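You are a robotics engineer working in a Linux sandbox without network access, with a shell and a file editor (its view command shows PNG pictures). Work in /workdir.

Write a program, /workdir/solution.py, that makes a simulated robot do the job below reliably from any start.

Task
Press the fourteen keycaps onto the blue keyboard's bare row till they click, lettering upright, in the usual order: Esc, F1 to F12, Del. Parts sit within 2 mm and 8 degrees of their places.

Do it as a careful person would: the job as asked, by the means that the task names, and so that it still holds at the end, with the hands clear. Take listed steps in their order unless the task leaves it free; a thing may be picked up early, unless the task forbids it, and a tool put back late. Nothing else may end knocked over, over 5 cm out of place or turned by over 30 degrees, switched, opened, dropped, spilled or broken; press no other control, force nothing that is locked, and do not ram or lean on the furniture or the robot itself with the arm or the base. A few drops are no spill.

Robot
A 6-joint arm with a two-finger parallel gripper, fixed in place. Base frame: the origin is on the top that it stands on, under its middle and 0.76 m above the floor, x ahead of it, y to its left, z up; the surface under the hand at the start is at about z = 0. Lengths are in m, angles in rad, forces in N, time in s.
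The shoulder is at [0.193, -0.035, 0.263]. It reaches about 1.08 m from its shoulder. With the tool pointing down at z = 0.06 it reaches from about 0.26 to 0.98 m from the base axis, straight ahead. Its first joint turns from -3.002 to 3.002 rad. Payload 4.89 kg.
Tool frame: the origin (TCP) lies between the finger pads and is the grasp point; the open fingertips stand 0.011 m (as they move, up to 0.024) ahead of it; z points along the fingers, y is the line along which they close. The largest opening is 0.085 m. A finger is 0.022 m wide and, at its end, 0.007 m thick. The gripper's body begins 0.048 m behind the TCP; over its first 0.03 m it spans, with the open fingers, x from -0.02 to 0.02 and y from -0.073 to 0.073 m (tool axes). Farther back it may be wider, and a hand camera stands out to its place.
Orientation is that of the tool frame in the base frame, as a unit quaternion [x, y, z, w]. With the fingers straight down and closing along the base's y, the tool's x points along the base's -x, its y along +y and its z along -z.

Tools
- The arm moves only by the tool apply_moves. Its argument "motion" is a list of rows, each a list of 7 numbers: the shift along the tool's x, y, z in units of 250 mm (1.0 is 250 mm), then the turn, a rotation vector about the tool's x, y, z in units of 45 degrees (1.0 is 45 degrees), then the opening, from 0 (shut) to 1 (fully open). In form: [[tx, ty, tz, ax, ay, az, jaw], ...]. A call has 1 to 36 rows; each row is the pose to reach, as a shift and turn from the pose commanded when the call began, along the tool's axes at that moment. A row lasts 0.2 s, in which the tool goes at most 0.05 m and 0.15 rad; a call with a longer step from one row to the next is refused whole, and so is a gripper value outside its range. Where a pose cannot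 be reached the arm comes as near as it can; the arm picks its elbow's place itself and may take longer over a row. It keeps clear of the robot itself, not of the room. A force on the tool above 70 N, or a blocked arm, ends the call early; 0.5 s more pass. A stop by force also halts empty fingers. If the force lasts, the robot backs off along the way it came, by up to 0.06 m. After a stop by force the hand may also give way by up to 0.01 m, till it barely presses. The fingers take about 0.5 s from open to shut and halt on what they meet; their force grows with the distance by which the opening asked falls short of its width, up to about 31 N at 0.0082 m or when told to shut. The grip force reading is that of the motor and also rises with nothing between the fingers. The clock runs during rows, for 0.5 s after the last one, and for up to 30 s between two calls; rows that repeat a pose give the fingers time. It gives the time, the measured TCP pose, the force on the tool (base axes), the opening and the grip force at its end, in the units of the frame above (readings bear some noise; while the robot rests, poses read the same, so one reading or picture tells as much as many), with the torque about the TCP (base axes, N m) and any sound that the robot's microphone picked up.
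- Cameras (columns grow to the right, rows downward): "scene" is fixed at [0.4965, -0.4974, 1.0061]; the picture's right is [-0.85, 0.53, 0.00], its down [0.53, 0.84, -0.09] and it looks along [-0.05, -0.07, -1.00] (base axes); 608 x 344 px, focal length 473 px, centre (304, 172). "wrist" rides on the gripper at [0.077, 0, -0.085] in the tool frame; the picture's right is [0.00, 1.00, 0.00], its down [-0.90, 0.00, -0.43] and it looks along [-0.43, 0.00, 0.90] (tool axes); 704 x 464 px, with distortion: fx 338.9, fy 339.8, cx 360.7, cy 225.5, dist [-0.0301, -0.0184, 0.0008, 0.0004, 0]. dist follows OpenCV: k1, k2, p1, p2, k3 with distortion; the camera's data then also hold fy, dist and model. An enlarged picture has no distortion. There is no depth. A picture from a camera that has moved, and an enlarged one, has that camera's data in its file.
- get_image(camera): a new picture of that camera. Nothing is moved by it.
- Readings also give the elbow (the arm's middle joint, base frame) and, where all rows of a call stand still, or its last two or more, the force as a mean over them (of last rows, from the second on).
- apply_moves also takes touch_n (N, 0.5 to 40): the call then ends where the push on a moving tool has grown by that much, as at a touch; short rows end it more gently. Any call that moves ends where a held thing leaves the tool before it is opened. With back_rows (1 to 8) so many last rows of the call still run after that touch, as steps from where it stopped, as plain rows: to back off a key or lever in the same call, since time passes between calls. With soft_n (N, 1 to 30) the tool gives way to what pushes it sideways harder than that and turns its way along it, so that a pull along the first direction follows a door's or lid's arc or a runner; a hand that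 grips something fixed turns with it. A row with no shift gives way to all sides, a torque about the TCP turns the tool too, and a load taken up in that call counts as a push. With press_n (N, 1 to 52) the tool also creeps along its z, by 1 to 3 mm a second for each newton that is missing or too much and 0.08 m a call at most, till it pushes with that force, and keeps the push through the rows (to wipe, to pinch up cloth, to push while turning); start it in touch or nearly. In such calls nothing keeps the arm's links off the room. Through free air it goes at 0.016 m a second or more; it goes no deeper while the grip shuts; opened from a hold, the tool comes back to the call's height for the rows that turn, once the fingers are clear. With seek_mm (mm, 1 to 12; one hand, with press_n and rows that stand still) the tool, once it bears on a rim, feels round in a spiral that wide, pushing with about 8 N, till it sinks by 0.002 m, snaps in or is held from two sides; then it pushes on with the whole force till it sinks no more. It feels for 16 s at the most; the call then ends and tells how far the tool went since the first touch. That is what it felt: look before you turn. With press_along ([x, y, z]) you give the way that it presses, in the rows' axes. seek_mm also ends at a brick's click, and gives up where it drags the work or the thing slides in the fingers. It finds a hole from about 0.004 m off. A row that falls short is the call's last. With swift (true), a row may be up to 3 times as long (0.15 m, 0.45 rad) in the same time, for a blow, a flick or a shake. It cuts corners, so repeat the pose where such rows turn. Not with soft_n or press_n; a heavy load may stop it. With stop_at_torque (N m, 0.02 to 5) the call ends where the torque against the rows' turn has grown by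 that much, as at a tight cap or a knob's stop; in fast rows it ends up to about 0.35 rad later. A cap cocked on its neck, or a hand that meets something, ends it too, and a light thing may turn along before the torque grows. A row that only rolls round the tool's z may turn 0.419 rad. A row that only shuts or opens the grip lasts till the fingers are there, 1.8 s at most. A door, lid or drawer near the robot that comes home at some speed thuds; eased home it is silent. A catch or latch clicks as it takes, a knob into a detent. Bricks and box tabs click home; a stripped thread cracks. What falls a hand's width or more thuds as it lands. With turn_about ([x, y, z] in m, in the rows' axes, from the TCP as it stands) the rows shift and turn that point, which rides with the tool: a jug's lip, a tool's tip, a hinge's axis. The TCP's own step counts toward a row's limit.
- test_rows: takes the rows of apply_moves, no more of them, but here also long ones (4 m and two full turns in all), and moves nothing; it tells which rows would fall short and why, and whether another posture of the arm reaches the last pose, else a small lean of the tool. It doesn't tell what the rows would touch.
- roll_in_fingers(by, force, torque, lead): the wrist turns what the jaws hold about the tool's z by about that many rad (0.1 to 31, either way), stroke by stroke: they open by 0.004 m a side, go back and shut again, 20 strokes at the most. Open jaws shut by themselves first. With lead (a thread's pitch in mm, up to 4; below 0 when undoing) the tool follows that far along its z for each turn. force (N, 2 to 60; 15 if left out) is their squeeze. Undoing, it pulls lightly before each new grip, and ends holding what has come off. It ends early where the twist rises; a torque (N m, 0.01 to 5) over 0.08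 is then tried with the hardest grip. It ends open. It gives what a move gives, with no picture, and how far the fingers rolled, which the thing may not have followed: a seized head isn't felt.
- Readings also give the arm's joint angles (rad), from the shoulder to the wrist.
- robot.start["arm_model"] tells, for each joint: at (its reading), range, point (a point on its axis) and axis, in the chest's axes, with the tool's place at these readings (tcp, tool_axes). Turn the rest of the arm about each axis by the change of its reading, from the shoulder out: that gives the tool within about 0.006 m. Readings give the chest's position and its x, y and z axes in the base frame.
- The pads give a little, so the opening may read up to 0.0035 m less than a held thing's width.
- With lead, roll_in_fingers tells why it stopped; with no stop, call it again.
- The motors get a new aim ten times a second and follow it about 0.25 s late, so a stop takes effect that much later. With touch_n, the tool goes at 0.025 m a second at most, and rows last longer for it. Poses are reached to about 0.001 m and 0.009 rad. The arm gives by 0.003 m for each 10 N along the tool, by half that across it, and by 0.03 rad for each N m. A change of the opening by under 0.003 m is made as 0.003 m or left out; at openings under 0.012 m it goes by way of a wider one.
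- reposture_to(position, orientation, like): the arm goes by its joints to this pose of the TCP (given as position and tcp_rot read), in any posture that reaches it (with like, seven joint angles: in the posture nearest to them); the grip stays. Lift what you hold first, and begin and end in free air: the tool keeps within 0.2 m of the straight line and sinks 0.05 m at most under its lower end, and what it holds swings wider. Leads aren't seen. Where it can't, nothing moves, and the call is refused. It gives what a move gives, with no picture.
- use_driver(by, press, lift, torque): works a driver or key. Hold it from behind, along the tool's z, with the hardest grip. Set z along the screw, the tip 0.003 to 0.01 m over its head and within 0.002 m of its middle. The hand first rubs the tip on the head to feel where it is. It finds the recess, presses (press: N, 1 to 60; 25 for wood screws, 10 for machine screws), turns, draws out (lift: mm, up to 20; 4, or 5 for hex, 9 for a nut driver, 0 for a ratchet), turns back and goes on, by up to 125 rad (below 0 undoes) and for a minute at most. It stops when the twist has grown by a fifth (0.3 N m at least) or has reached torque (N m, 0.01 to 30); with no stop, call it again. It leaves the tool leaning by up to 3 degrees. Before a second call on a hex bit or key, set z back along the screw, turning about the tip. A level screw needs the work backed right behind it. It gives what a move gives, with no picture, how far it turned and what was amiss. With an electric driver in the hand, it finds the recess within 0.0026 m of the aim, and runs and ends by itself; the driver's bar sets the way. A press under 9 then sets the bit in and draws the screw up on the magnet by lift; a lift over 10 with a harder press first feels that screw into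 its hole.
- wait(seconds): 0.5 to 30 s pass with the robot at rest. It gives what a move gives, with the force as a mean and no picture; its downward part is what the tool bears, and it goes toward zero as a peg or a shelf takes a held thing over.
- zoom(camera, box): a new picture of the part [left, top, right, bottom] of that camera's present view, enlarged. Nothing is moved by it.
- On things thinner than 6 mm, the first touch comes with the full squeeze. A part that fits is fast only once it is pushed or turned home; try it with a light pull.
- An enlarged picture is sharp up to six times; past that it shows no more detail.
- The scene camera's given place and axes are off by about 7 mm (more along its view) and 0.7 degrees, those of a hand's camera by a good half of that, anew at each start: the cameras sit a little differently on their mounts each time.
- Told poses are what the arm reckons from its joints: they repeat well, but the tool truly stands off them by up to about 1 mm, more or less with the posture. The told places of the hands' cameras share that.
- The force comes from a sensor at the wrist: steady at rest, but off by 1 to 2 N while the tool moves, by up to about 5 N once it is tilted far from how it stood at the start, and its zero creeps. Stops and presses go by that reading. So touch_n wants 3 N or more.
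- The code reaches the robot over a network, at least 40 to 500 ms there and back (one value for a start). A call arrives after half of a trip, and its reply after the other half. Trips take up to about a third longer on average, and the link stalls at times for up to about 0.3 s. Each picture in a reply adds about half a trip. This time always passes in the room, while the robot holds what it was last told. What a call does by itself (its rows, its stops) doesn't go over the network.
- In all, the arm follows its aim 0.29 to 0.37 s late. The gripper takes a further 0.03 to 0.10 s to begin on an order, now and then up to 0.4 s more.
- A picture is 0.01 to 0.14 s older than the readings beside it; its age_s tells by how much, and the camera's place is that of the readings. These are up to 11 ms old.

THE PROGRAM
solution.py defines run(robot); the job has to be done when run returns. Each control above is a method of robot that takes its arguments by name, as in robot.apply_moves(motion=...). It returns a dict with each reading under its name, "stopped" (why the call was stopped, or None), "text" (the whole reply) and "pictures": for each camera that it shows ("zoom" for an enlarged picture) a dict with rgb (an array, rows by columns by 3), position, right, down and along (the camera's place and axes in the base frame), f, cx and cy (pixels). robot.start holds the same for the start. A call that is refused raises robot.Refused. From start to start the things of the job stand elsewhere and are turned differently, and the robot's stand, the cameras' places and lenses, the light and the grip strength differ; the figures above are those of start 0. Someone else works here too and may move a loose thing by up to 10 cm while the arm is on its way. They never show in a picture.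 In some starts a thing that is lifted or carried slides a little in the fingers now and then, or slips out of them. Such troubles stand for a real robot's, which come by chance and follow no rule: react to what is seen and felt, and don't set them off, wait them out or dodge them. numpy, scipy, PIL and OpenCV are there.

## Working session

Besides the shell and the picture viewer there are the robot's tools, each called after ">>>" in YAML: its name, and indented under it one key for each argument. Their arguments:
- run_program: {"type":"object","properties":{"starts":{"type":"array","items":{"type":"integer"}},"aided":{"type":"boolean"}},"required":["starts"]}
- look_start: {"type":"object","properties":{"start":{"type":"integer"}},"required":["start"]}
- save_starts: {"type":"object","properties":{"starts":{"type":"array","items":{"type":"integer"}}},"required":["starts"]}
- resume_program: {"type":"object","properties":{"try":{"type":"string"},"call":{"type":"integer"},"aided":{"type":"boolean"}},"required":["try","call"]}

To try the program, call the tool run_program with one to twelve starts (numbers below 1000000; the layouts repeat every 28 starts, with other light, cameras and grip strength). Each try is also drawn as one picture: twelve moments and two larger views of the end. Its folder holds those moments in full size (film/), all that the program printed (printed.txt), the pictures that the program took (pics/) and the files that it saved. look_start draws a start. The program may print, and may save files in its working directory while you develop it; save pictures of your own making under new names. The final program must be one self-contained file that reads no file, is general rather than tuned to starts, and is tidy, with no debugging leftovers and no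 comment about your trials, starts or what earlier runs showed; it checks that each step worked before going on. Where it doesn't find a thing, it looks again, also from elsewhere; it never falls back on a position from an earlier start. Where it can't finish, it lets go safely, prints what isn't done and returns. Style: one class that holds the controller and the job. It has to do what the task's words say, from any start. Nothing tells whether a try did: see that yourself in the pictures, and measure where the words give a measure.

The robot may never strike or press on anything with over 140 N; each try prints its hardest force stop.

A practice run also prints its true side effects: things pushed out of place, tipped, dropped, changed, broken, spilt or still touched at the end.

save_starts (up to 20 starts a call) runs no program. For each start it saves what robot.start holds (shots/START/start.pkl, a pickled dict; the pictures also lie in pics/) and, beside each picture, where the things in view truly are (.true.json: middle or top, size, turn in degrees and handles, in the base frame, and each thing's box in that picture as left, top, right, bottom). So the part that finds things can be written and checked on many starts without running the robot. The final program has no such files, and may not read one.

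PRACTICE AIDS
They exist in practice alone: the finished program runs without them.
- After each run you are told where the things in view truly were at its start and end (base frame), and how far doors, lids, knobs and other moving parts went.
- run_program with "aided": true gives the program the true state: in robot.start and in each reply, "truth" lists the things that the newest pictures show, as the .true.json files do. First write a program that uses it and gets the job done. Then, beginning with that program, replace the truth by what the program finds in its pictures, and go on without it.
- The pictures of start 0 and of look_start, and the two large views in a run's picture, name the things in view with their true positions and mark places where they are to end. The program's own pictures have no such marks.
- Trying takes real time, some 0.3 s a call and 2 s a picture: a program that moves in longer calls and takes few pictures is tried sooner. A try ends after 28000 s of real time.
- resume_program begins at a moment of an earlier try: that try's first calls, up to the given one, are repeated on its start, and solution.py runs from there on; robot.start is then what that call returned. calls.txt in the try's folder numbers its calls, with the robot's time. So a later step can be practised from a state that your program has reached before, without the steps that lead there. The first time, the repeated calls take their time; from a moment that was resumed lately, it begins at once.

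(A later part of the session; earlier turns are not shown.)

```bash
cd /workdir; cat src/a_head.py; cat src/c_job.py | head -420
```

```text
"""Press the fourteen keycaps onto the bare row of the blue keyboard, from Esc to Del.

Poses are 4x4 matrices in the base frame, and most helpers take stacks of them. A cap's frame lies
in the middle of its foot, x along its lettering and z through its top. The row's frame lies in the
middle of the bare row, x from Esc to Del, at the level of a seated cap's foot.
"""
import base64
import itertools
import zlib
from collections import defaultdict
from types import SimpleNamespace

import cv2
import numpy as np
from numpy.linalg import inv, norm
from scipy import ndimage
from scipy.optimize import least_squares
from scipy.spatial.transform import Rotation

# The keyboard, its caps and their surroundings (m).
LABELS = ['Esc'] + [f'F{n}' for n in range(1, 13)] + ['Del']
TUMBLED = -1                                # stands for the number of a cap whose lettering faces away
SEATS = 0.01905 * np.array([-7.5, -6, -5, -4, -3, -1.5, -0.5, 0.5, 1.5, 3, 4, 5, 6, 7.5])
CASE = (-0.163, 0.163, -0.125, 0.019)       # left, right, front, back in the row's frame
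KEYS = (-0.153, 0.153, -0.117, -0.021)
ROW_HEIGHT, CASE_HEIGHT, KEYS_HEIGHT = 0.0243, 0.0183, 0.033
CAP_FOOT, CAP_TOP, CAP_HEIGHT = 0.0182, 0.0143, 0.0116
CORNERS = np.array([(x * side / 2, y * side / 2, z) for side, z in ((CAP_FOOT, 0), (CAP_TOP, CAP_HEIGHT))
                    for x, y in ((1, 1), (-1, 1), (-1, -1), (1, -1))])
TRAY_FLOOR, TRAY_RIM = 0.004, 0.007
LEDGES = np.array([0, TRAY_FLOOR, CASE_HEIGHT, 0.022, 0.026, 0.03, KEYS_HEIGHT, 0.036])   # where a cap may come to lie

# The desk stands in a corner, with a bench along its other side and a shelf over the back of that.
DESK_LENGTH, DESK_WIDTH = 0.88, 0.57
BENCH_STEPS = [(0.0, 0.021), (0.03, 0.08), (0.11, 0.19)]    # beyond its edge, height kept free
SHELF_DEPTH, SHELF_HEIGHT = 0.24, 0.39

# The lettering of the caps: 14 patches of 44 x 44 cells with five shades of ink.
LETTER_CELL = 0.0003
LETTERS = np.frombuffer(zlib.decompress(base64.b64decode('''
@LETTERS@
''')), np.uint8).reshape(14, 44, 44).astype(np.float32) / 4
INKED = ndimage.binary_dilation(LETTERS.any(0), iterations=2)

# The arm and the hand (m, rad).
SHOULDER = np.array([0.06, 0.0, 0.263])
SIDE_STEP, UPPER_ARM, FOREARM, WRIST, HAND = 0.134, 0.425, 0.3922, 0.1, 0.2421
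JOINT_LOW = np.array([-2.9, -0.75, -1.0, -1.1, 0.32, -3.055])
JOINT_HIGH = np.array([2.9, 1.9, 4.0, 4.7, 2.82, 3.055])
LEAST_SPAN, MOST_SPAN = 0.152, 0.815        # from the shoulder to the wrist
CLOSE_IN = 0.34                             # within this of its first axis the arm works folded up
STAND = np.array([                          # middles and half sizes of its plate, its mast and the arm's foot
    [(0, -0.041, 0.05), (0.155, 0.18, 0.06)], [(-0.09, -0.17, 0.5), (0.025, 0.025, 0.5)],
    [(0.06, 0, 0.2), (0.06, 0.06, 0.12)]])
FULL_OPENING, TIP, PAD_FLAT, PAD_CORNER = 0.085, 0.0244, 0.007, 0.004
HAND_BALLS = np.array(                      # x, y, z in the tool's frame, and radius
    [(0, side * y, z, 0.018) for side in (-1, 1) for y, z in ((.03, -.02), (.05, -.05), (.052, -.075))]
    + [(0, 0, -0.08, 0.035), (-0.042, 0, -0.1, 0.028), (0.082, 0, -0.099, 0.024)]
    + [(0, 0, z, 0.044) for z in (-0.12, -0.16, -0.2, -0.24, -0.275)])
ARM_RADII = [0.048] * 3 + [0.065] * 4 + [0.058] * 3 + [0.052] * 3   # wrist, forearm's ends, upper arm, forearm

# How the job is done (m, N).
GRIP_HEIGHT = 0.004         # of the fingertips over the foot of a held cap
OPEN, RELEASE = 0.027, 0.024
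HOVER = 0.05
TOUCH, FIRM_PUSH, HARDEST_PUSH = 4.0, 30.0, 50.0
TIPPING_TURN = 1.2          # turns a tumbled cap over onto its next face
LIKELY, LEGIBLE, SURE = 0.75, 0.85, 0.95    # scores of a reading
FINGER_LINE = 255           # the fingers show below this line of the wrist camera's picture
MAP_CELL, MAP_HALF = 0.002, 1.4
UP = np.array([0.0, 0.0, 1.0])


# ---------------------------------------------------------------------------------- geometry

def pose(position=(0, 0, 0), turn=(0, 0, 0)):
    """The poses with these positions and rotation vectors."""
    position, turn = np.broadcast_arrays(np.array(position, float), np.array(turn, float))
    result = np.zeros(position.shape[:-1] + (4, 4))
    matrices = Rotation.from_rotvec(turn.reshape(-1, 3).copy()).as_matrix()
    result[..., :3, :3] = matrices.reshape(position.shape + (3,))
    result[..., :3, 3] = position
    result[..., 3, 3] = 1
    return result


def spin(angle, axis=UP):
    return pose(turn=np.multiply.outer(angle, axis))


def lifted(poses, height):
    return pose(np.multiply.outer(height, UP)) @ poses


def turn_of(poses):
    return Rotation.from_matrix(poses[..., :3, :3]).as_rotvec()


def place_of(poses):
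    return poses[..., :3, 3]


def apply(poses, points):
    return np.asarray(points) @ poses[..., :3, :3].swapaxes(-1, -2) + poses[..., None, :3, 3]


def gap(first, second):
    """The distance and the angle between poses."""
    step = inv(first) @ second
    return norm(place_of(step), axis=-1), norm(turn_of(step), axis=-1)


def between(first, second, shares):
    step = inv(first) @ second
    return first @ pose(np.multiply.outer(shares, place_of(step)), np.multiply.outer(shares, turn_of(step)))


def unit(vectors):
    return vectors / np.maximum(norm(vectors, axis=-1, keepdims=True), 1e-9)


def dot(first, second):
    return (first * second).sum(-1)


def ring(count):
    angles = np.arange(count) * 2 * np.pi / count
    return np.c_[np.cos(angles), np.sin(angles), np.zeros(count)]


def lattice(count, cell):
    """A square of points round the origin, laid out as a picture seen from above."""
    x, y = np.meshgrid(*[(np.arange(count) - (count - 1) / 2) * cell] * 2)
    return np.stack([x, -y, 0 * x], -1)


def within(points, box, margin=0.0):
    x, y = points[..., 0], points[..., 1]
    return (x > box[0] - margin) & (x < box[1] + margin) & (y > box[2] - margin) & (y < box[3] + margin)


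# ---------------------------------------------------------------------------------- the arm

def arm_for(tools):
    """Joint angles (elbow up), the middles of balls that fill the arm and its leeway to its limits (m)."""
    x, z = tools[..., :3, 0], tools[..., :3, 2]
    last = place_of(tools) - HAND * z - SHOULDER
    radius = np.maximum(norm(last[..., :2], axis=-1), SIDE_STEP)
    base = np.arctan2(last[..., 1], last[..., 0]) - np.arcsin(SIDE_STEP / radius)
    ahead = np.stack([np.cos(base), np.sin(base), 0 * base], -1)
    left = np.cross(UP, ahead)
    link = unit(np.cross(z, left))
    middle = last - WRIST * link
    out, high = dot(middle, ahead), middle[..., 2]
    cosine = (out ** 2 + high ** 2 - UPPER_ARM ** 2 - FOREARM ** 2) / (2 * UPPER_ARM * FOREARM)
    elbow = np.arccos(np.clip(cosine, -1, 1))
    upper = np.arctan2(out, high) - np.arctan2(FOREARM * np.sin(elbow), UPPER_ARM + FOREARM * np.cos(elbow))
    angles = np.stack([base, upper, elbow,
                       upper + elbow - np.arctan2(-link[..., 2], dot(link, ahead)),
                       np.arctan2(dot(z, np.cross(left, link)), dot(z, left)),
                       np.arctan2(dot(z, np.cross(x, link)), -dot(link, x))], -1)
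    leeway = np.min([0.2 * np.minimum(angles - JOINT_LOW, JOINT_HIGH - angles).min(-1), radius - SIDE_STEP - 0.02,
                     np.hypot(out, np.maximum(high, 0)) - LEAST_SPAN, MOST_SPAN - np.hypot(out, high)], 0)
    bend = UPPER_ARM * (np.sin(upper)[..., None] * ahead + np.cos(upper)[..., None] * UP)
    end = middle - SIDE_STEP * left
    balls = ([middle - side * left for side in (-0.02, 0.03, 0.08, SIDE_STEP)]
             + [bend + side * left for side in (-0.02, 0.07, 0.16)]
             + [share * bend + SIDE_STEP * left for share in (0.3, 0.5, 0.75)]
             + [bend + share * (end - bend) for share in (0.25, 0.5, 0.75)])
    return angles, SHOULDER + np.stack(balls, -2), leeway


def strain(tools):
    """What it costs to work so near to the arm's limits."""
    return 1.3 * (1 - np.sqrt(np.clip(arm_for(tools)[2] / 0.03, 0, 1)))


def tool_for(angles):
    """The tool's poses at these joint angles."""
    base, upper, elbow, pitch, lean, roll = np.moveaxis(angles, -1, 0)
    y_axis = (0, 1, 0)
    return (pose(SHOULDER) @ spin(base) @ pose((0, SIDE_STEP, 0)) @ spin(upper, y_axis)
            @ pose(UP * UPPER_ARM) @ spin(elbow, y_axis) @ pose(UP * FOREARM) @ spin(-pitch, y_axis)
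            @ pose((WRIST, 0, 0)) @ spin(-lean - np.pi / 2, (1, 0, 0)) @ spin(roll + np.pi) @ pose(UP * HAND))


def finger_points(opening):
    """Points on the outline of the fingers' lower ends, in the tool's frame."""
    pad = [(x, thick, TIP - back) for thick in (0.0005, 0.004, 0.0075)
           for x, back in ((0, 0), (.0035, 0), (.007, 0), (.01, .0012), (.011, .004), (.011, .012))]
    link = [(x, thick, TIP - back) for x in (0, 0.0075) for thick, back in ((.011, .007), (.014, .01), (.017, .024))]
    points = np.array(pad + link) + (0, opening / 2, 0)
    return np.vstack([points * (x, y, 1) for x in (-1, 1) for y in (-1, 1)])


def leaning(lean, pivot):
    """Poses in which the pads' ends just touch a face (z into it), their point `pivot` over its middle."""
    height = PAD_CORNER + (PAD_FLAT - abs(pivot)) * abs(np.sin(lean))
    return (pose(np.outer(-height, UP)) @ spin(lean, (0, 1, 0))
            @ pose(np.c_[-pivot, 0 * pivot, np.full_like(pivot, PAD_CORNER - TIP)]))


def pushes_on(cap):
    """The poses in which the shut fingers bear on the middle of a cap's top, and how awkward each is."""
    turn, lean = np.array(list(itertools.product(
        np.arange(16) * np.pi / 8, np.radians([0, -15, 15, -25, 25, -35, 35, 45, 55])))).T
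    top = cap @ pose(UP * CAP_HEIGHT) @ spin(turn) @ spin(np.pi, (0, 1, 0))
    return top @ leaning(lean, -PAD_FLAT * np.sign(lean)), 0.2 * (lean != 0) + (lean / 0.7) ** 2


def grips_on(cap):
    """The ways to take a cap by two opposite sides.

    The hand may lean about its closing line, and that line may be askew to the sides, as the cap
    turns into line when the fingers shut. Gives the tool's poses, the cap's pose in the tool once
    it is held, the openings needed and how awkward each grip is.
    """
    quarter, lean, skew = np.array(list(itertools.product(
        np.arange(4) * np.pi / 2, np.radians(np.arange(-10, 56, 5)), np.radians([0, -15, 15, -28, 28])))).T
    across = (cap @ spin(quarter))[:, :3, 1]
    down = unit(across * across[:, 2:] - UP)
    square = pose(np.tile(middle_of(cap), (len(lean), 1)))
    square[:, :3, :3] = np.stack([np.cross(across, down), across, down], -1)
    hand = pose(UP * (CAP_HEIGHT / 2 - GRIP_HEIGHT)) @ leaning(lean, -PAD_FLAT * np.clip(lean / 0.45, -1, 1))
    held = inv(square @ hand) @ cap
    usable = abs(across[:, 2]) < 0.55
    slant = abs(lean_of(held) - 0.15) / 0.6
    cost = slant * np.minimum(slant, 1.4) + 3.5 * (skew != 0) + 4 * abs(skew) + 4 * abs(across[:, 2])
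    return SimpleNamespace(tool=(square @ spin(skew) @ hand)[usable], held=held[usable],
                           opening=(OPEN + 0.012 * abs(skew))[usable], cost=cost[usable])


def middle_of(cap):
    return apply(cap, [UP * CAP_HEIGHT / 2])[0]


def lean_of(held):
    """How far the hand leans against a cap that is held so; above zero its camera is over the cap."""
    return np.arctan2(held[..., 0, 2], -held[..., 2, 2])


def tip_height(held):
    """How far the pads end above the foot of a cap that is held so."""
    corners = [(x, 0, TIP - PAD_CORNER) for x in (-PAD_FLAT, PAD_FLAT)]
    return apply(inv(held), corners)[..., 2].min(-1) - PAD_CORNER


# ---------------------------------------------------------------------------------- the job

class KeycapFitter:
    """Moves the arm, keeps what is known of the desk and fits the caps one by one.

    A step that goes wrong raises RuntimeError; `persist` then gets the hand clear and starts over.
    """

    def __init__(self, robot):
        self.robot = robot
        self.clicked = False
        self.note(robot.start)
        self.aim = self.tool                    # the pose that the arm was last told
        self.opening = OPEN
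        self.eye = inv(self.tool) @ view_of(robot.start['pictures']['wrist']).told
        self.mount = np.eye(4)                  # how the wrist camera sits off its told pose
        self.tones = None                       # warmth of grey and of wood, brightness of wood
        self.desk = self.bounds = self.row = self.middle = None
        self.level = 0.0                        # of the desk's top
        self.wood = np.zeros((round(2 * MAP_HALF / MAP_CELL),) * 2, np.float32)   # votes for bare wood
        self.relief = np.zeros_like(self.wood)  # how high things stand over the desk
        self.barred = []                        # joint angles that the arm would not take
        self.loose = {}                         # poses of the loose caps, by number
        self.tumbled_score = 0.0                # of the reading of the tumbled one among them
        self.tried = defaultdict(list)          # the grips tried on each cap
        self.held = self.carried = None         # pose of the held cap in the tool's frame, and its number
        self.hold_width = None                  # the opening of a grip, as long as it is fit for seating
        self.troubled = False                   # whether the last step went wrong
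        self.seated = set()

    # ------------------------------------------------------------------ moving

    def note(self, reply):
        self.tool = pose(reply['position'], Rotation.from_quat(reply['tcp_rot']).as_rotvec())
        self.force = np.array(reply.get('mean force', reply['force']))
        self.width = reply['grip_width']
        self.clicked |= any(word in str(reply.get('heard')) for word in ('snap', 'click'))

    def move(self, poses, **options):
        """Goes through these poses and tells whether the arm was stopped."""
        for first in range(0, len(poses), 20):
            part = np.array(poses[first:first + 20])
            steps = inv(self.aim) @ part
            rows = np.c_[place_of(steps) / 0.25, turn_of(steps) / (np.pi / 4),
                         np.full(len(steps), self.opening / FULL_OPENING)]
            reply = self.robot.apply_moves(motion=rows.tolist(), **options)
            self.note(reply)
            self.aim = self.tool if reply['stopped'] else part[-1]
            if self.held is not None and not self.gripping():
                self.held = None
                raise RuntimeError('it slipped out of the fingers')
            if reply['stopped']:
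                return True
        return False

    def line_to(self, goal, step, start=None):
        start = self.aim if start is None else start
        distance, angle = gap(start, goal)
        count = int(max(distance / step, angle / 0.08)) + 1
        return list(between(start, goal, np.arange(1, count + 1) / count))

    def set_opening(self, opening):
        self.opening = opening
        self.move([self.aim] * 3)

    def settle(self):
        """In free air the arm stands near what it was told, which keeps that from drifting."""
< truncated lines 315-396 >
..., None] - STAND[:, 0]) - STAND[:, 1], 0), axis=-1)
        stand[:, low:, 2] = np.inf
        own = stand.min(-1) - radii + margin
        possible[possible] = (room > 0).all(-1) & (own > 0).all(-1) & (heights > 0).all((-2, -1))
        return possible

    def finger_room(self, tools, opening):
        return self.height_over(apply(tools, finger_points(opening))).min(-1)

    def effort(self, tools):
        """What it costs to get to these poses and to work there."""
        return 0.1 * norm(arm_for(tools)[0] - arm_for(self.aim)[0], axis=-1) + strain(tools)

    def leg(self, start, goal):
        """The poses of a clear way between two poses, straight if it can be, or None."""
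        shares = np.linspace(0, 1, 241)[:, None]
        ends = np.array([start, goal])
        first, last = arm_for(ends)[0]
        line = place_of(start) + shares * (place_of(goal) - place_of(start))
        inner = np.minimum(shares, 1 - shares)[:, 0]
        room = min(0.008, self.finger_room(ends, OPEN).min() - 0.001)
        judged = slice(None) if self.can_stand(ends, 0).all() else inner > 0.1
        for arch, axes in itertools.product((0, 0.015, 0.05, 0.12), (slice(0, 3), slice(2, 3))):
            poses = tool_for(first + shares * (last - first))
            poses[:, axes, 3] = line[:, axes]
            poses[:, 2, 3] += arch * np.minimum(6 * inner, 1)
            turning = abs(np.diff(arm_for(poses)[0], axis=0)).max(1)
            if (turning.max() < 0.15 and self.can_stand(poses[judged], 0).all()
                    and self.finger_room(poses, OPEN).min() > room):
                distance, angle = gap(poses[:-1], poses[1:])
                rows = np.r_[0, np.cumsum(np.max([distance / 0.03, angle / 0.095, turning / 0.15], 0))]
                marks = np.linspace(0, rows[-1], int(rows[-1]) + 2)[1:-1]
                return list(poses[np.searchsorted(rows, marks)]) + [goal]
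        return None

    def route(self, goal):
        direct = self.leg(self.aim, goal)
        if direct:
            return direct
        stops = np.concatenate([self.viewpoints(self.middle, distance) for distance in (0.25, 0.35, 0.45)])
        detour = self.effort(stops) + 0.1 * norm(arm_for(stops)[0] - arm_for(goal)[0], axis=-1)
        for stop in stops[np.argsort(detour)[:60:2]]:
            there = self.leg(self.aim, stop)
            onward = there and self.leg(stop, goal)
            if onward:
                return there + onward
        raise RuntimeError('there is no clear way')

    def step_out(self):
        """If the arm stands tight to the shelf or a wall, the hand goes level to the nearest free place."""
        tools = pose(np.multiply.outer(np.arange(0, 0.25, 0.02), ring(12)).reshape(-1, 3)) @ self.aim
        free = self.can_stand(tools)
        if free.any() and not free[0]:
            self.move(self.line_to(tools[free.argmax()], 0.02))

    def viewpoints(self, target, distance, slant=0.75):
        """Poses from which the wrist camera sees a point from above, clear of the fingers."""
        leans = pose(turn=np.vstack([0 * UP, 0.3 * ring(8), 0.6 * ring(10)]))
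        tools = (leans[:, None] @ spin(np.arange(16) * np.pi / 8) @ spin(np.pi, (0, 1, 0))).reshape(-1, 4, 4)
        sight = self.eye[:3, :3] @ unit(np.array([0, -0.15, 1]))
        tools[:, :3, 3] = target - tools[:, :3, :3] @ (place_of(self.eye) + distance * sight)
        tools = tools[tools[:, 2, :3] @ sight < -np.cos(slant)]
        return tools[self.can_stand(tools, 0.04) & (self.finger_room(tools, FULL_OPENING) > 0.02)]

    def look_at(self, target, distance=0.27, line=0 * UP):
        """Takes a picture of a point from a handy side, if possible with a line running across it."""
        for slant in (0.65, 0.85, 1.05):
            tools = np.concatenate([self.viewpoints(target, distance * share, slant) for share in (1, 1.2)])
            if len(tools):
                rays = target - place_of(tools @ self.eye)
                cost = self.effort(tools) + 0.8 * (1 + unit(rays)[:, 2]) + 2 * norm(rays, axis=1)
                cost -= (tools[:, :3, 1] @ line) ** 2
                self.travel(tools[cost.argmin()])
                return self.picture()
        return None

    # ------------------------------------------------------------------ finding things

    def picture(self):
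        return view_of(self.robot.get_image(camera='wrist')['pictures']['wrist'], self.mount)

    def close_up(self, view, point):
        """An enlarged picture round a point that `view`, the present one, shows."""
        size = np.array([118, 92])
        corner = np.clip(project(view, [point])[0] - size / 2, 0, np.array(view.image.shape[1::-1]) - size)
        box = [int(value) for value in (*corner, *(corner + size))]
        return view_of(self.robot.zoom(camera='wrist', box=box)['pictures']['zoom'], self.mount)

    def seat(self, number):
        return self.row @ pose((SEATS[number], 0, 0))

    def bare(self):
        return [number for number in range(len(SEATS)) if number not in self.seated]

    def find_work(self):
        """Finds the desk and the keyboard roughly; if they are hidden, the arm draws back."""
        for _ in range(4):
            view = view_of(self.robot.get_image(camera='scene')['pictures']['scene'])
            found = find_desk(view, self.level)
            if found:
                self.desk, self.bounds = found.pose, found.box
                centre = apply(self.desk, [(*self.bounds.reshape(2, 2).mean(1), ROW_HEIGHT)])[0]
                self.row = find_keyboard(view, centre, 0.45)
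            if self.row is not None:
                self.middle = apply(self.row, [(0, (CASE[2] + CASE[3]) / 2, -ROW_HEIGHT)])[0]
                self.update_relief()
                return
            angles = arm_for(self.aim)[0]
            back = tool_for(angles - np.clip(angles[1] + 0.4, 0, 0.15) * np.array([0, 1, 0, 1, 0, 0]))
            self.move(self.line_to(back, 0.03))
        raise RuntimeError('the keyboard was not found')

    def measure_desk(self):
        """Views the desk's open end from high up, till a picture bears out where it was thought to be."""
        for distance in (0.4, 0.4, 0.46, 0.35, 0.52):
            self.step_out()
            _, front, wall, bench = self.bounds
            target = apply(self.desk, [(front - 0.09, (wall + bench) / 2, self.level)])[0]
            view = self.look_at(target, distance, self.desk[:3, 1])
            if view is not None and self.outline_desk(view) and abs(self.bounds[1] - front) < 0.04:
                return view
        raise RuntimeError('its sides were not found')

    def outline_desk(self, view):
        found = find_desk(view, self.level)
        if found is None or not found.whole or gap(found.pose, self.desk)[1] > 0.3:
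            return False
        self.desk, self.bounds = found.pose, found.box
        self.update_relief()
        return True

    def find_row(self):
        """Looks the keyboard up and gives the view, the numbers of the bare seats in it and their pixels."""
        rough = self.row
        for offset in np.vstack([0 * UP, 0 * UP, 0.08 * ring(5)]):
            view = self.look_at(place_of(rough) + offset, 0.29, rough[:3, 0])
            found = None if view is None else find_keyboard(view, place_of(self.row), 0.2)
            if found is not None:
                rough, numbers, pixels = match_stems(view, found, self.bare())
                if len(numbers) > 0.8 * len(self.bare()):
                    self.row = rough
                    return view, numbers, pixels
        raise RuntimeError('the bare row was not found')

    def fit_row(self, sightings, calibrate):
        """Fits the row's pose to the stems as seen, and with `calibrate` the camera's mount as well."""
        def poses_of(values):
            return self.mount @ pose(values[:3], values[3:6]), self.row @ pose(values[6:9], values[9] * UP)

        def misses(values):
            mount, row = poses_of(values)
            parts = [values / slack]
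            for view, numbers, pixels in sightings:
                view.pose = view.told @ mount
                stems = apply(row, np.outer(SEATS[numbers], (1, 0, 0)))
                parts.append((project(view, stems) - pixels).ravel() / 0.6)
            return np.concatenate(parts)

        free = 1 if calibrate else 1e-3
        slack = np.r_[free * np.array([0.006] * 3 + [0.015] * 3), 0.05, 0.05, free * 0.05, 0.05]
        self.mount, self.row = poses_of(least_squares(misses, np.zeros(10), x_scale=slack, loss='soft_l1').x)
        self.level = self.row[2, 3] - ROW_HEIGHT
        self.middle = apply(self.row, [(0, (CASE[2] + CASE[3]) / 2, -ROW_HEIGHT)])[0]
        self.update_relief()

    def calibrate(self):
        """Views the bare row from five sides, which tells both its pose and how the camera sits."""
        overview = self.measure_desk()
        sightings, used = [self.find_row()], [self.tool]
        self.fit_row(sightings, calibrate=True)
        for _ in range(7):
            tools = np.concatenate([self.viewpoints(place_of(self.row), distance, 0.62) for distance in (0.22, 0.27)])
            if len(sightings) == 5 or len(tools) == 0:
                break
            lean = np.min([norm((tools @ self.eye - other @ self.eye)[:, :3, 2], axis=1) for other in used], 0)
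            turn = np.min([gap(other, tools)[1] for other in used], 0)
            self.travel(tools[np.argmax(lean + 0.4 * turn - 0.5 * self.effort(tools))])
            used.append(self.tool)
            view = self.picture()
            _, numbers, pixels = match_stems(view, self.row, self.bare())
            if len(numbers) >= 10:
                sightings.append((view, numbers, pixels))
                self.fit_row(sightings, calibrate=True)
        if len(sightings) < 3:
            raise RuntimeError('the camera could not be calibrated')
        overview.pose = overview.told @ self.mount
        self.outline_desk(overview)
        views = [view for view, _, _ in sightings]
        self.learn_tones(views)
        for view in views:
            self.map_desk(view)

    def learn_tones(self, views):
        """Learns what the grey keys and the wood round the keyboard look like in this light."""
        points = lattice(100, 0.005)
        keys, around = within(points, KEYS, -0.005), within(points, CASE, 0.08) & ~within(points, CASE, 0.02)
        tones = np.array([sample(view, np.dstack(warmth_of(view)), apply(self.row, points)) for view in views])
        keys, around = (tones[:, part][tones[:, part, 1] > 0] for part in (keys, around))
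        grey = np.median(keys[:, 0])
        wood = around[around[:, 0] > (grey + np.quantile(around[:, 0], 0.85)) / 2]
        self.tones = (grey, *np.median(wood, 0))

    def woodiness(self, view):
        """Per pixel: 0 for grey things and 1 for wood, and the brightness against that of wood."""
        warmth, brightness = warmth_of(view)
        grey, wood, wood_brightness = self.tones
        return (warmth - grey) / (wood - grey), brightness / wood_brightness

    def map_desk(self, view):
        """Notes where a picture shows bare wood or something grey."""
        woodiness, brightness = self.woodiness(view)
        votes = ((woodiness > 0.68) & (brightness > 0.3)) * 1.5 - (woodiness < 0.17)
        votes[FINGER_LINE:] = 0
        points = lattice(len(self.wood), MAP_CELL)
        lines, columns = self.cell_of(place_of(view.pose) + [(-0.4, 0.4, 0), (0.4, -0.4, 0)])
        window = slice(*lines), slice(*columns)
        self.wood[window] += sample(view, votes, points[window] + self.level * UP)
        self.update_relief()

    def cap_places(self, view, known):
        """Where a picture shows something of a cap's colour and size, other than the known caps."""
        woodiness, brightness = self.woodiness(view)
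        ground = ndimage.grey_opening(brightness, 61)
        cream = (woodiness < 0.62) & (woodiness + brightness / 4 > 0.42) & (brightness > np.maximum(1.4 * ground, 0.75))
        cream = ndimage.binary_fill_holes(ndimage.binary_closing(cream)).astype(np.uint8)
        for cap in known:
            cv2.fillConvexPoly(cream, cv2.convexHull(project(view, apply(cap, 1.15 * CORNERS)).astype(np.int32)), 0)
        pixels = blobs(view, ndimage.binary_opening(cream, iterations=2), self.level + 0.008, 90e-6, 1100e-6)
        pixels = pixels[within(pixels, (15, cream.shape[1] - 15, 15, FINGER_LINE))]
        places = on_level(view, pixels, self.level + 0.008)
        for box, height in ((CASE, CASE_HEIGHT + 0.011), (KEYS, KEYS_HEIGHT + 0.007)):
            raised = on_level(view, pixels, self.level + height)
            places = np.where(within(apply(inv(self.row), raised), box)[:, None], raised, places)
        near = norm(places - place_of(view.pose), axis=1) < 0.45
        off_stand = (abs(places - STAND[0, 0]) > STAND[0, 1])[:, :2].any(1)
        return places[near & off_stand & within(apply(inv(self.desk), places), self.bounds)]

    def read(self, view, place):
        """Reads the loose cap whose middle lies near a place, however it lies; None if there is none."""
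        close = self.close_up(view, place)
        guesses = pose(place, np.vstack([0 * UP, 0.45 * ring(6), 0.85 * ring(8)])) @ pose(-UP * CAP_HEIGHT / 2)
        reading = read_cap(close, guesses[0])
        if reading.score < SURE:
            tilted = max((read_cap(close, guess, slack=(0.5, 0.5)) for guess in guesses), key=lambda one: one.score)
            if tilted.score > max(reading.score + 0.01, LEGIBLE):
                return tilted
        if reading.score < LEGIBLE:
            misses = abs(self.level + LEDGES + 0.007 - place[2])
            tumbled = read_tumbled(close, place, self.level + LEDGES[misses < misses.min() + 0.008])
            on_desk = within(place_of(inv(self.desk) @ tumbled.pose), self.bounds, -0.004)
            return tumbled if on_desk and tumbled.score > LIKELY else None
        votes = np.sign(self.wood[self.cell_of(place_of(reading.pose) + 0.017 * ring(12))]).mean()
        if abs(votes) > 0.6:
            reading.pose = drawn_to(close, reading.pose, self.level + TRAY_FLOOR * (votes < 0))
        return reading

    def register(self, reading):
        """Files a reading of a loose cap, in place of any other cap that was thought to lie there.
        Of the things that look like a tumbled cap, only the likeliest is kept."""
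        if reading is None:
            return
        if reading.number == TUMBLED:
            if TUMBLED in self.loose and reading.score < self.tumbled_score:
                return
            self.tumbled_score = reading.score
        self.loose = {number: cap for number, cap in self.loose.items()
                      if norm(middle_of(cap) - middle_of(reading.pose)) > 0.012}
        if reading.number not in self.seated:
            self.loose[reading.number] = reading.pose
        if set(self.bare()) <= set(self.loose):
            self.loose.pop(TUMBLED, None)
```

```bash
cd /workdir; sed -n 62,152p src/c_job.py
```

```text
    def set_opening(self, opening):
        self.opening = opening
        self.move([self.aim] * 3)

    def settle(self):
        """In free air the arm stands near what it was told, which keeps that from drifting."""
        self.aim = self.tool if gap(self.aim, self.tool)[0] > 0.003 else between(self.aim, self.tool, 0.5)

    def rise(self, height):
        self.move(self.line_to(lifted(self.tool, height), 0.015) + [lifted(self.tool, height)])
        self.settle()

    def feel_down(self, goal, slow):
        """Comes down on `goal`, slowly for the last stretch, and tells whether it touched something."""
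        above = lifted(goal, max(self.aim[2, 3] - goal[2, 3] - 0.012, slow))
        near = lifted(goal, slow)
        poses = self.line_to(above, 0.02) + self.line_to(near, 0.02, above) + self.line_to(goal, 0.0012, near)
        return self.move(poses, touch_n=TOUCH)

    def travel(self, goal):
        """Goes to a pose in free air, by a way that is clear. If the arm meets something after all,
        it goes back as it came and keeps away from there."""
        for _ in range(3):
            way = np.array([self.aim, *self.route(goal), goal])
            if self.move(way[1:]):
                self.barred.append(arm_for(self.tool)[0])
                distance, angle = gap(way, self.tool)
                back = way[np.argmin(3 * distance + angle)::-1][:6]
                self.move(self.line_to(back[0], 0.03) + list(back))
                raise RuntimeError('the arm met something on its way')
            distance, angle = gap(self.tool, goal)
            self.settle()
            if distance < 0.004 and angle < 0.03:
                return
        self.barred.append(arm_for(goal)[0])
        raise RuntimeError('the arm does not get to its goal')

    # ------------------------------------------------------------------ keeping clear

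    def cell_of(self, points):
        cells = np.stack([MAP_HALF - points[..., 1], MAP_HALF + points[..., 0]]) / MAP_CELL
        return tuple(np.clip(cells.astype(int), 0, len(self.wood) - 1))

    def update_relief(self, without=None):
        """Maps how high things stand over the desk, leaving out one cap."""
        def cover(points, height):
            lines, columns = self.cell_of(points)
            cv2.fillConvexPoly(self.relief, cv2.convexHull(np.c_[columns, lines].astype(np.int32)), height)

        def stamp(frame, box, height):
            cover(apply(frame, [(x, y, 0) for x in box[:2] for y in box[2:]]), height)

        self.relief = np.where(self.wood < 0, np.float32(TRAY_RIM), np.float32(0))
        first, last, wall, bench = self.bounds
        stamp(self.desk, (last, last + 0.3, wall, bench), -0.001)
        for inset, height in BENCH_STEPS:
            stamp(self.desk, (first - 0.05, last + 0.05, bench + inset, bench + 0.25), height)
        for along in np.arange(first - 0.4, last + 0.4, 0.1):
            stamp(self.desk, (along, along + 0.1, wall - 0.3, wall), 2.0)
        stamp(self.row, CASE, CASE_HEIGHT)
        for number in range(len(SEATS)):
            height = ROW_HEIGHT + (CAP_HEIGHT if number in self.seated else 0.003)
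            stamp(self.seat(number), (-0.0065, 0.0065, -0.0065, 0.0065), height)
        stamp(self.row, KEYS, KEYS_HEIGHT)
        for number, cap in self.loose.items():
            if number != without:
                corners = apply(cap, CORNERS)
                cover(corners, corners[:, 2].max() - self.level)

    def height_over(self, points, least=-1.0):
        return points[..., 2] - self.level - np.maximum(self.relief[self.cell_of(points)], least)

    def can_stand(self, tools, margin=0.008):
        """Whether the arm reaches these poses with its wrist and the hand's body clear of things."""
        angles, arm, leeway = arm_for(tools)
        possible = leeway > min(margin, 0.005)
        for barred in self.barred:
            possible &= norm(angles - barred, axis=-1) > 0.2
        middles = np.concatenate([apply(tools[possible], HAND_BALLS[:, :3]), arm[possible]], -2)
        radii = np.r_[HAND_BALLS[:, 3], ARM_RADII] + margin
        x, y, z = np.moveaxis(apply(inv(self.desk), middles), -1, 0)
        back, _, wall, bench = self.bounds
        shelf = np.maximum([x - back - SHELF_DEPTH, bench + 0.02 - y, self.level + SHELF_HEIGHT - z], 0)
        room = np.min([x - back - 0.01, y - wall, norm(shelf, axis=0) - 0.01], 0) - radii
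        low = len(HAND_BALLS) + 4
        shell = radii[:low, None, None] * np.vstack([ring(10), unit(ring(6) - UP), -UP])
        heights = self.height_over(middles[:, :low, None] + shell, TRAY_RIM)
        stand = norm(np.maximum(abs(middles[:, :, None] - STAND[:, 0]) - STAND[:, 1], 0), axis=-1)
        stand[:, low:, 2] = np.inf
        own = stand.min(-1) - radii + margin
        possible[possible] = (room > 0).all(-1) & (own > 0).all(-1) & (heights > 0).all((-2, -1))
```

```bash
cd /workdir; sed -n 420,790p src/c_job.py
```

```text
    def read_all(self, view):
        """Reads the caps in a picture that are not known yet."""
        visited = []
        while True:
            known = [*self.loose.values(), *map(self.seat, self.seated)]
            places = [place for place in self.cap_places(view, known)
                      if all(norm(place - other) > 0.005 for other in visited)]
            if not places:
                return
            visited.append(places[0])
            self.register(self.read(view, places[0]))

    def survey(self, wanted):
        """Looks the desk over, outward from the hand, till the wanted caps are found."""
        spots = apply(self.desk, lattice(65, 0.04).reshape(-1, 3) + self.level * UP)
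        spots = spots[within(apply(inv(self.desk), spots), self.bounds, -0.01)]
        spots = spots[(spots - SHOULDER) @ unit((self.middle - SHOULDER) * (1, 1, 0)) > 0.15]
        spots = spots[np.argsort(norm(spots - place_of(self.tool), axis=1))]
        while len(spots) and wanted - set(self.loose):
            target, spots = spots[0], spots[1:]
            view = self.look_at(target)
            if view is not None:
                self.map_desk(view)
                self.read_all(view)
                self.update_relief()
                shown = within(project(view, spots), (40, view.image.shape[1] - 40, 40, FINGER_LINE - 15))
                spots = spots[~(shown & (norm(spots - place_of(view.pose), axis=1) < 0.42))]

    # ------------------------------------------------------------------ handling a cap

    def seating(self, number, held, margin=0.005):
        """The tool's poses that seat caps held so, and their costs, which are infinite unless the fingers
        fit across the row. Where the wrist's turn is at its end, a cap may go on a little askew."""
        twists = np.array([0, -0.05, 0.05])
        tools = self.seat(number) @ spin(twists)[:, None] @ inv(held)
        fits = (abs(held[:, 1, 1]) > 0.97) & (abs(tip_height(held) - GRIP_HEIGHT - 0.0008) < 0.0035)
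        fits = np.tile(fits, (len(twists), 1))
        for poses in (tools, self.sighting_pose(tools, held)):
            fits[fits] = self.can_stand(poses[fits], margin)
        cost = np.where(fits, strain(tools) + 30 * abs(twists)[:, None] + 6 * np.maximum(-lean_of(held), 0), np.inf)
        return tools[cost.argmin(0), np.arange(len(held))], cost.min(0)

    def sighting_pose(self, tools, held):
        """Over a seat, drawn back so that the camera sees the stem past the held cap."""
        ray = unit(place_of(held) - place_of(self.eye))
        past = np.einsum('...ij,...j->...i', tools[..., :3, :3], np.cross((0, 1, 0), ray))
        back = unit(past * (-1, -1, 0))
        height, level_part = 0.027, norm(past[..., :2], axis=-1, keepdims=True)
        shift = np.maximum(0.017 + height * past[..., 2:], 0) / np.maximum(level_part, 0.5)
        return pose(height * UP + shift * back) @ tools

    def choose_grip(self, number):
        """The best grip on a loose cap: rather one that can go straight to the seat, and a new one."""
        self.update_relief(without=number)
        grips = grips_on(self.loose[number])
        cost = grips.cost + self.effort(grips.tool) + np.minimum(self.seating(number, grips.held)[1], 3.5)
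        blocked = np.array([-self.finger_room(*grip) for grip in zip(grips.tool, grips.opening + 0.002)])
        cost += np.interp(blocked, [0, 0.001, 0.1], [0, 4.5, 34])
        for grip in self.tried[number]:
            same_line = (gap(grip.tool, grips.tool)[0] < 0.04) & (abs(grips.tool[:, :3, 1] @ grip.tool[:3, 1]) > 0.98)
            cost += 1.5 * same_line + 1.0 * (gap(grip.held, grips.held)[1] < 0.04)
        cost[~(self.can_stand(grips.tool, 0.005) & self.can_stand(lifted(grips.tool, HOVER), 0.005))] = np.inf
        best = cost.argmin()
        if cost[best] > 30:
            del self.loose[number]
            raise RuntimeError('there is no room or reach to grip it')
        return SimpleNamespace(tool=grips.tool[best], held=grips.held[best], opening=grips.opening[best],
                               hemmed_in=blocked[best] > 0.005)

    def look_again(self, number):
        """Renews the pose of a loose cap that lies just under the hand."""
        middle = middle_of(self.loose.pop(number))
        view = self.picture()
        self.register(self.read(view, middle))
        if number not in self.loose:
            self.read_all(view)
        if number not in self.loose:
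            raise RuntimeError('it does not lie where it was thought to')

    def drag_clear(self, number):
        """Draws a cap that leaves the fingers no room out into the open, under the shut fingertips."""
        corners = apply(self.loose[number], CORNERS)
        top = np.r_[corners[:, :2].mean(0), corners[:, 2].max()]
        spots = self.free_spots(without=number)
        goal = self.come_over(pose(top - UP * CAP_HEIGHT))
        shift = pose(0.02 * unit((spots[norm(spots - top, axis=1).argmin()] - top) * (1, 1, 0)))
        if self.feel_down(lifted(goal, -0.003), 0.008):
            bearing = lifted(self.aim, -0.001)
            self.move(self.line_to(bearing, 0.001) + self.line_to(shift @ bearing, 0.003, bearing))
            self.loose[number] = shift @ self.loose[number]
        self.rise(0.03)

    def pick(self, number):
        """Takes a loose cap, after a fresh look at it from just above."""
        grip = self.choose_grip(number)
        for _ in range(4):
            self.opening = grip.opening
            self.travel(lifted(grip.tool, HOVER))
            self.look_again(number)
            grip = self.choose_grip(number)
            distance, angle = gap(self.aim, lifted(grip.tool, HOVER))
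            if grip.hemmed_in and self.loose[number][2, 3] < self.level + CASE_HEIGHT - 0.001:
                self.drag_clear(number)
                grip = self.choose_grip(number)
            elif distance < 0.015 and angle < 0.3:
                break
        else:
            self.travel(lifted(grip.tool, HOVER))
        self.tried[number].append(grip)
        self.opening = grip.opening
        touched = self.feel_down(grip.tool, 0.007)
        cap = self.loose[number]
        if apply(self.tool, finger_points(0))[:, 2].min() > apply(cap, CORNERS)[:, 2].max() - 0.0035:
            raise RuntimeError('the fingers met something on the way down')
        self.set_opening(0.0)
        if not self.gripping():
            raise RuntimeError('the fingers did not shut on it')
        self.held, self.carried = inv(self.tool) @ grip.tool @ grip.held, number
        del self.loose[number]
        self.hold_width = self.width if cap[2, 2] > np.cos(0.1) and not touched else None
        self.rise(HOVER)
        self.check_hold(self.picture())

    def gripping(self):
        return 0.012 < self.width < 0.021

    def check_hold(self, view):
        """Sees how the cap sits in the fingers now. If it has slid, the grip is no longer fit for seating;
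        as its sides taper, that shows in the opening too."""
        if self.hold_width is None:
            return
        cap = self.tool @ self.held
        close = self.close_up(view, apply(cap, [UP * CAP_HEIGHT])[0])
        slack = np.where(abs(self.held[1, :2]) > 0.7, 0.1, 0.02)
        reading = read_cap(close, cap, slack, np.linspace(-0.24, 0.24, 5), [self.carried])
        if (reading.score < LEGIBLE or abs(self.width - self.hold_width) > 0.00045
                or abs(reading.pose[2, 3] - cap[2, 3]) > 0.0035 or reading.pose[:3, 2] @ cap[:3, 2] < np.cos(0.12)):
            self.hold_width = None
        else:
            self.held = inv(self.tool) @ drawn_to(close, reading.pose, cap[2, 3])

    def free_spots(self, without=None):
        """Points on the desk and on the trays round which the ground is known to be even and bare."""
        self.update_relief(without)
        window = round(0.066 / MAP_CELL)
        ground = np.where(self.wood == 0, np.float32(1), self.relief)
        brush = np.ones((window, window), np.uint8)
        even = (cv2.dilate(ground, brush) == cv2.erode(ground, brush)) & (ground >= 0) & (ground < 0.01)
        spots = lattice(101, 0.025).reshape(-1, 3)
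        spots = spots[even[self.cell_of(spots)] & (abs(norm(spots - SHOULDER * (1, 1, 0), axis=1) - 0.6) < 0.27)]
        if len(spots) == 0:
            raise RuntimeError('there is no free spot')
        spots[:, 2] = self.level + np.minimum(self.relief[self.cell_of(spots)], TRAY_FLOOR)
        return spots

    def set_down(self, tilt=0.0):
        """Sets the held cap on a free spot, upright or tilted so as far as the hand can, and turned so
        that it can be taken for seating from there."""
        spots = self.free_spots()
        detour = norm(spots - place_of(self.tool), axis=1) + norm(spots - place_of(self.seat(self.carried)), axis=1)
        caps = (pose(spots[np.argsort(detour)[:120:3]])[:, None] @ spin(np.arange(16) * np.pi / 8)).reshape(-1, 4, 4)
        grips = grips_on(np.eye(4))
        seating = grips.cost + self.seating(self.carried, grips.held)[1]
        onward = np.full(len(caps), 20.0)
        for index in np.argsort(seating)[:4]:
            again = caps @ grips.tool[index]
            fine = self.can_stand(again)
            onward[fine] = np.minimum(onward, seating[index] + self.effort(again))[fine]
        lean, middle = lean_of(self.held), middle_of(self.held)
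        tilts = np.unique(lean - np.clip(lean - tilt, [-0.75, -0.5, -0.2], [1.0, 0.7, 0.35]))
        helds = pose(middle, np.outer(tilts, (0, 1, 0))) @ pose(-middle) @ self.held
        tools = caps @ inv(helds)[:, None]
        cost = onward + 20 * abs(tilts - tilt)[:, None] + self.effort(tools)
        cost += 2 * norm(place_of(caps - self.tool), axis=1)
        cost[~(self.can_stand(tools, 0.004) & self.can_stand(lifted(tools, HOVER), 0.004))] = np.inf
        if not np.isfinite(cost).any():
            raise RuntimeError('there is no free spot to set it down')
        way, spot = np.unravel_index(cost.argmin(), cost.shape)
        self.held = helds[way]
        self.travel(lifted(tools[way, spot], HOVER))
        self.feel_down(lifted(tools[way, spot], -0.004), 0.012)
        self.let_go(OPEN + 0.005, HOVER)
        self.loose[self.carried] = caps[spot]

    def let_go(self, opening, height):
        self.loose[self.carried], self.held = self.tool @ self.held, None
        self.set_opening(opening)
        self.rise(height)

    def locate_seat(self, number, view):
        """Shifts the row onto a seat's stem as it shows now; False if the keyboard is not where it was."""
        level = self.row[2, 3]
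        stems = apply(inv(self.row), on_level(view, find_stems(view, level), level))
        offsets = stems[:, None, :2] - np.outer(SEATS, (1, 0))
        mine = norm(offsets[:, number], axis=1)
        astray = within(stems, CASE) & (norm(offsets[:, self.bare()], axis=2).min(1) > 0.007)
        if not len(stems) or mine.min() > 0.005 or astray.sum() > 1:
            return False
        self.row = self.row @ pose((*offsets[mine.argmin(), number], 0))
        return True

    def set_on_switch(self, number):
        """Sets the held cap lightly on its switch; False if it is not held in a way that allows that."""
        sighted = False
        for _ in range(4):
            (goal,), (cost,) = self.seating(number, self.held[None], 0.0005)
            if self.hold_width is None or np.isinf(cost):
                return False
            if sighted:
                break
            self.travel(self.sighting_pose(goal, self.held))
            view = self.picture()
            self.check_hold(view)
            sighted = self.locate_seat(number, view)
            if not sighted and self.hold_width:
                self.fit_row([self.find_row()], calibrate=False)
        else:
            raise RuntimeError('its switch cannot be seen')
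        self.clicked = False
        self.feel_down(lifted(goal, -0.003), 0.0095)
        if not self.clicked and self.tool[2, 3] > goal[2, 3] + 0.0035:
            self.rise(0.03)
            return False
        self.let_go(RELEASE, 0.03)
        return True

    def on_switch(self, number):
        """Whether a cap that was just looked at lies on its own switch, lettering upright."""
        off = inv(self.seat(number)) @ self.loose[number]
        return norm(place_of(off)) < 0.006 and norm(turn_of(off)) < 0.2 and abs(turn_of(off)[2]) < 0.1

    def come_over(self, cap, other_than=None):
        """Brings the shut fingers over a cap, and gives the pose in which they bear on its top.
        Close to its base the arm is stiff, so there the hand rather leans well over."""
        tools, cost = pushes_on(cap)
        cost += 2 * self.effort(tools) + 300 * np.maximum(-0.002 - self.finger_room(tools, 0), 0)
        if norm((place_of(cap) - SHOULDER)[:2]) < CLOSE_IN:
            cost += 0.8 * (tools[:, 2, 2] < -np.cos(0.35))
        if other_than is not None:
            cost += gap(other_than, tools)[1] < 0.8
        cost[~(self.can_stand(tools, 0.004) & self.can_stand(lifted(tools, 0.02), 0.004))] = np.inf
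        if np.isinf(cost.min()):
            raise RuntimeError('its top is out of reach')
        self.travel(lifted(tools[cost.argmin()], 0.02))
        self.set_opening(0.0)
        return tools[cost.argmin()]

    def press(self, number):
        """Presses a cap that lies on its switch with the shut fingers, till it clicks."""
        goal = None
        for _ in range(2):
            goal = self.come_over(self.seat(number), other_than=goal)
            self.push(goal)
            self.rise(0.025)
            if self.clicked:
                return
        raise RuntimeError('it does not click')

    def push(self, goal):
        """Creeps down, pushing harder step by step. The fingertips keep their spot, as they would tip
        the cap and jam it, but under a firm push they rock it a little before they push harder still."""
        idle, step = self.force, 0.001
        self.feel_down(lifted(goal, -0.002), 0.008)
        spot = apply(self.tool, [UP * TIP])[0]
        for limit, rocking in zip(np.linspace(FIRM_PUSH + 3, HARDEST_PUSH, 35), itertools.cycle(0.0007 * ring(5))):
            load, height = self.force - idle, self.tool[2, 3] - goal[2, 3]
            if self.clicked or height < -0.005 or (height > 0.0035 and load[2] > 15):
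                return
            shift = 0.7 * (spot - apply(self.tool, [UP * TIP])[0]) + 0.0001 * load + rocking * (load[2] > FIRM_PUSH)
            shift[2] = -step * np.clip((limit - load[2]) / 5, -1, 1)
            deeper = pose(shift) @ self.aim
            self.move(self.line_to(deeper, 0.0004) + [deeper])
            step = np.clip(step * 5 / max(self.force[2] - idle[2] - load[2], 2.5), 0.0008, 0.0025)

    def find_cap(self, number):
        """Looks for a cap; one that has tumbled is set upright, a quarter turn at a time."""
        for _ in range(4):
            self.survey({number})
            if number in self.loose:
                return
            if TUMBLED not in self.loose:
                break
            self.pick(TUMBLED)
            tilt = lean_of(self.held) - np.arcsin(self.tool[2, 0])
            self.set_down(tilt - np.sign(tilt) * TIPPING_TURN)
            self.tried[TUMBLED].clear()
            del self.loose[TUMBLED]
        raise RuntimeError('it was not found')

    def fit(self, number):
        """One go at fitting a cap."""
        self.find_cap(number)
        for _ in range(3):
            self.pick(number)
            if self.set_on_switch(number):
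                break
            self.set_down()
        else:
            raise RuntimeError('no grip on it suits its seat')
        self.look_again(number)
        if not self.on_switch(number):
            raise RuntimeError('it did not stay on its switch')
        if not self.clicked:
            self.press(number)
        self.seated.add(number)
        del self.loose[number]
        self.update_relief()

    # ------------------------------------------------------------------ the whole job

    def get_clear(self):
        """Gets the hand clear after a mishap, with any cap in it set down."""
        if self.held is None and self.opening == 0:
            self.set_opening(max(self.width + 0.006, RELEASE))
        self.rise(np.clip(HOVER - self.finger_room(self.tool, OPEN), 0, HOVER))
        if self.held is not None:
            self.set_down()

    def persist(self, name, tries, step, *arguments):
        """Does a step, starting over after each mishap, and tells whether it got done."""
        for _ in range(tries):
            try:
                if self.troubled:
                    self.get_clear()
                self.troubled = False
                step(*arguments)
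                return True
            except (RuntimeError, ValueError, self.robot.Refused) as trouble:
                print(f'{name}: {trouble}')
                self.troubled = True
        return False

    def check_row(self):
        """Takes caps off the list of fitted ones where a stem shows bare after all."""
        view = self.look_at(place_of(self.row), 0.26, self.row[:3, 0])
        if view is None:
            raise RuntimeError('it cannot be seen')
        level = self.row[2, 3]
        stems = on_level(view, find_stems(view, level), level)
        for number in list(self.seated):
            if (norm(stems - place_of(self.seat(number)), axis=1) < 0.004).any():
                self.seated.remove(number)

    def withdraw(self):
        """Leaves the hand empty, open and clear of the work."""
        if self.held is not None:
            self.feel_down(lifted(self.tool, self.level - self.tool[2, 3]), 0.07)
            self.held = None
        self.set_opening(OPEN)
        self.rise(np.clip(self.level + 0.13 - self.tool[2, 3], 0.002, 0.1))

    def run(self):
        if self.persist('Desk', 2, self.find_work) and self.persist('Keyboard', 3, self.calibrate):
            self.persist('Caps', 3, self.survey, set(self.bare()))
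            for _ in range(2):
                for number in self.bare():
                    self.persist(LABELS[number], 6, self.fit, number)
                self.persist('Row', 2, self.check_row)
                if not self.bare():
                    break
        self.troubled = False
        self.persist('Hand', 2, self.withdraw)
        missing = [LABELS[number] for number in self.bare()]
        print('Not fitted: ' + ', '.join(missing) if missing else 'All fourteen caps clicked into place.')


def run(robot):
    KeycapFitter(robot).run()
```

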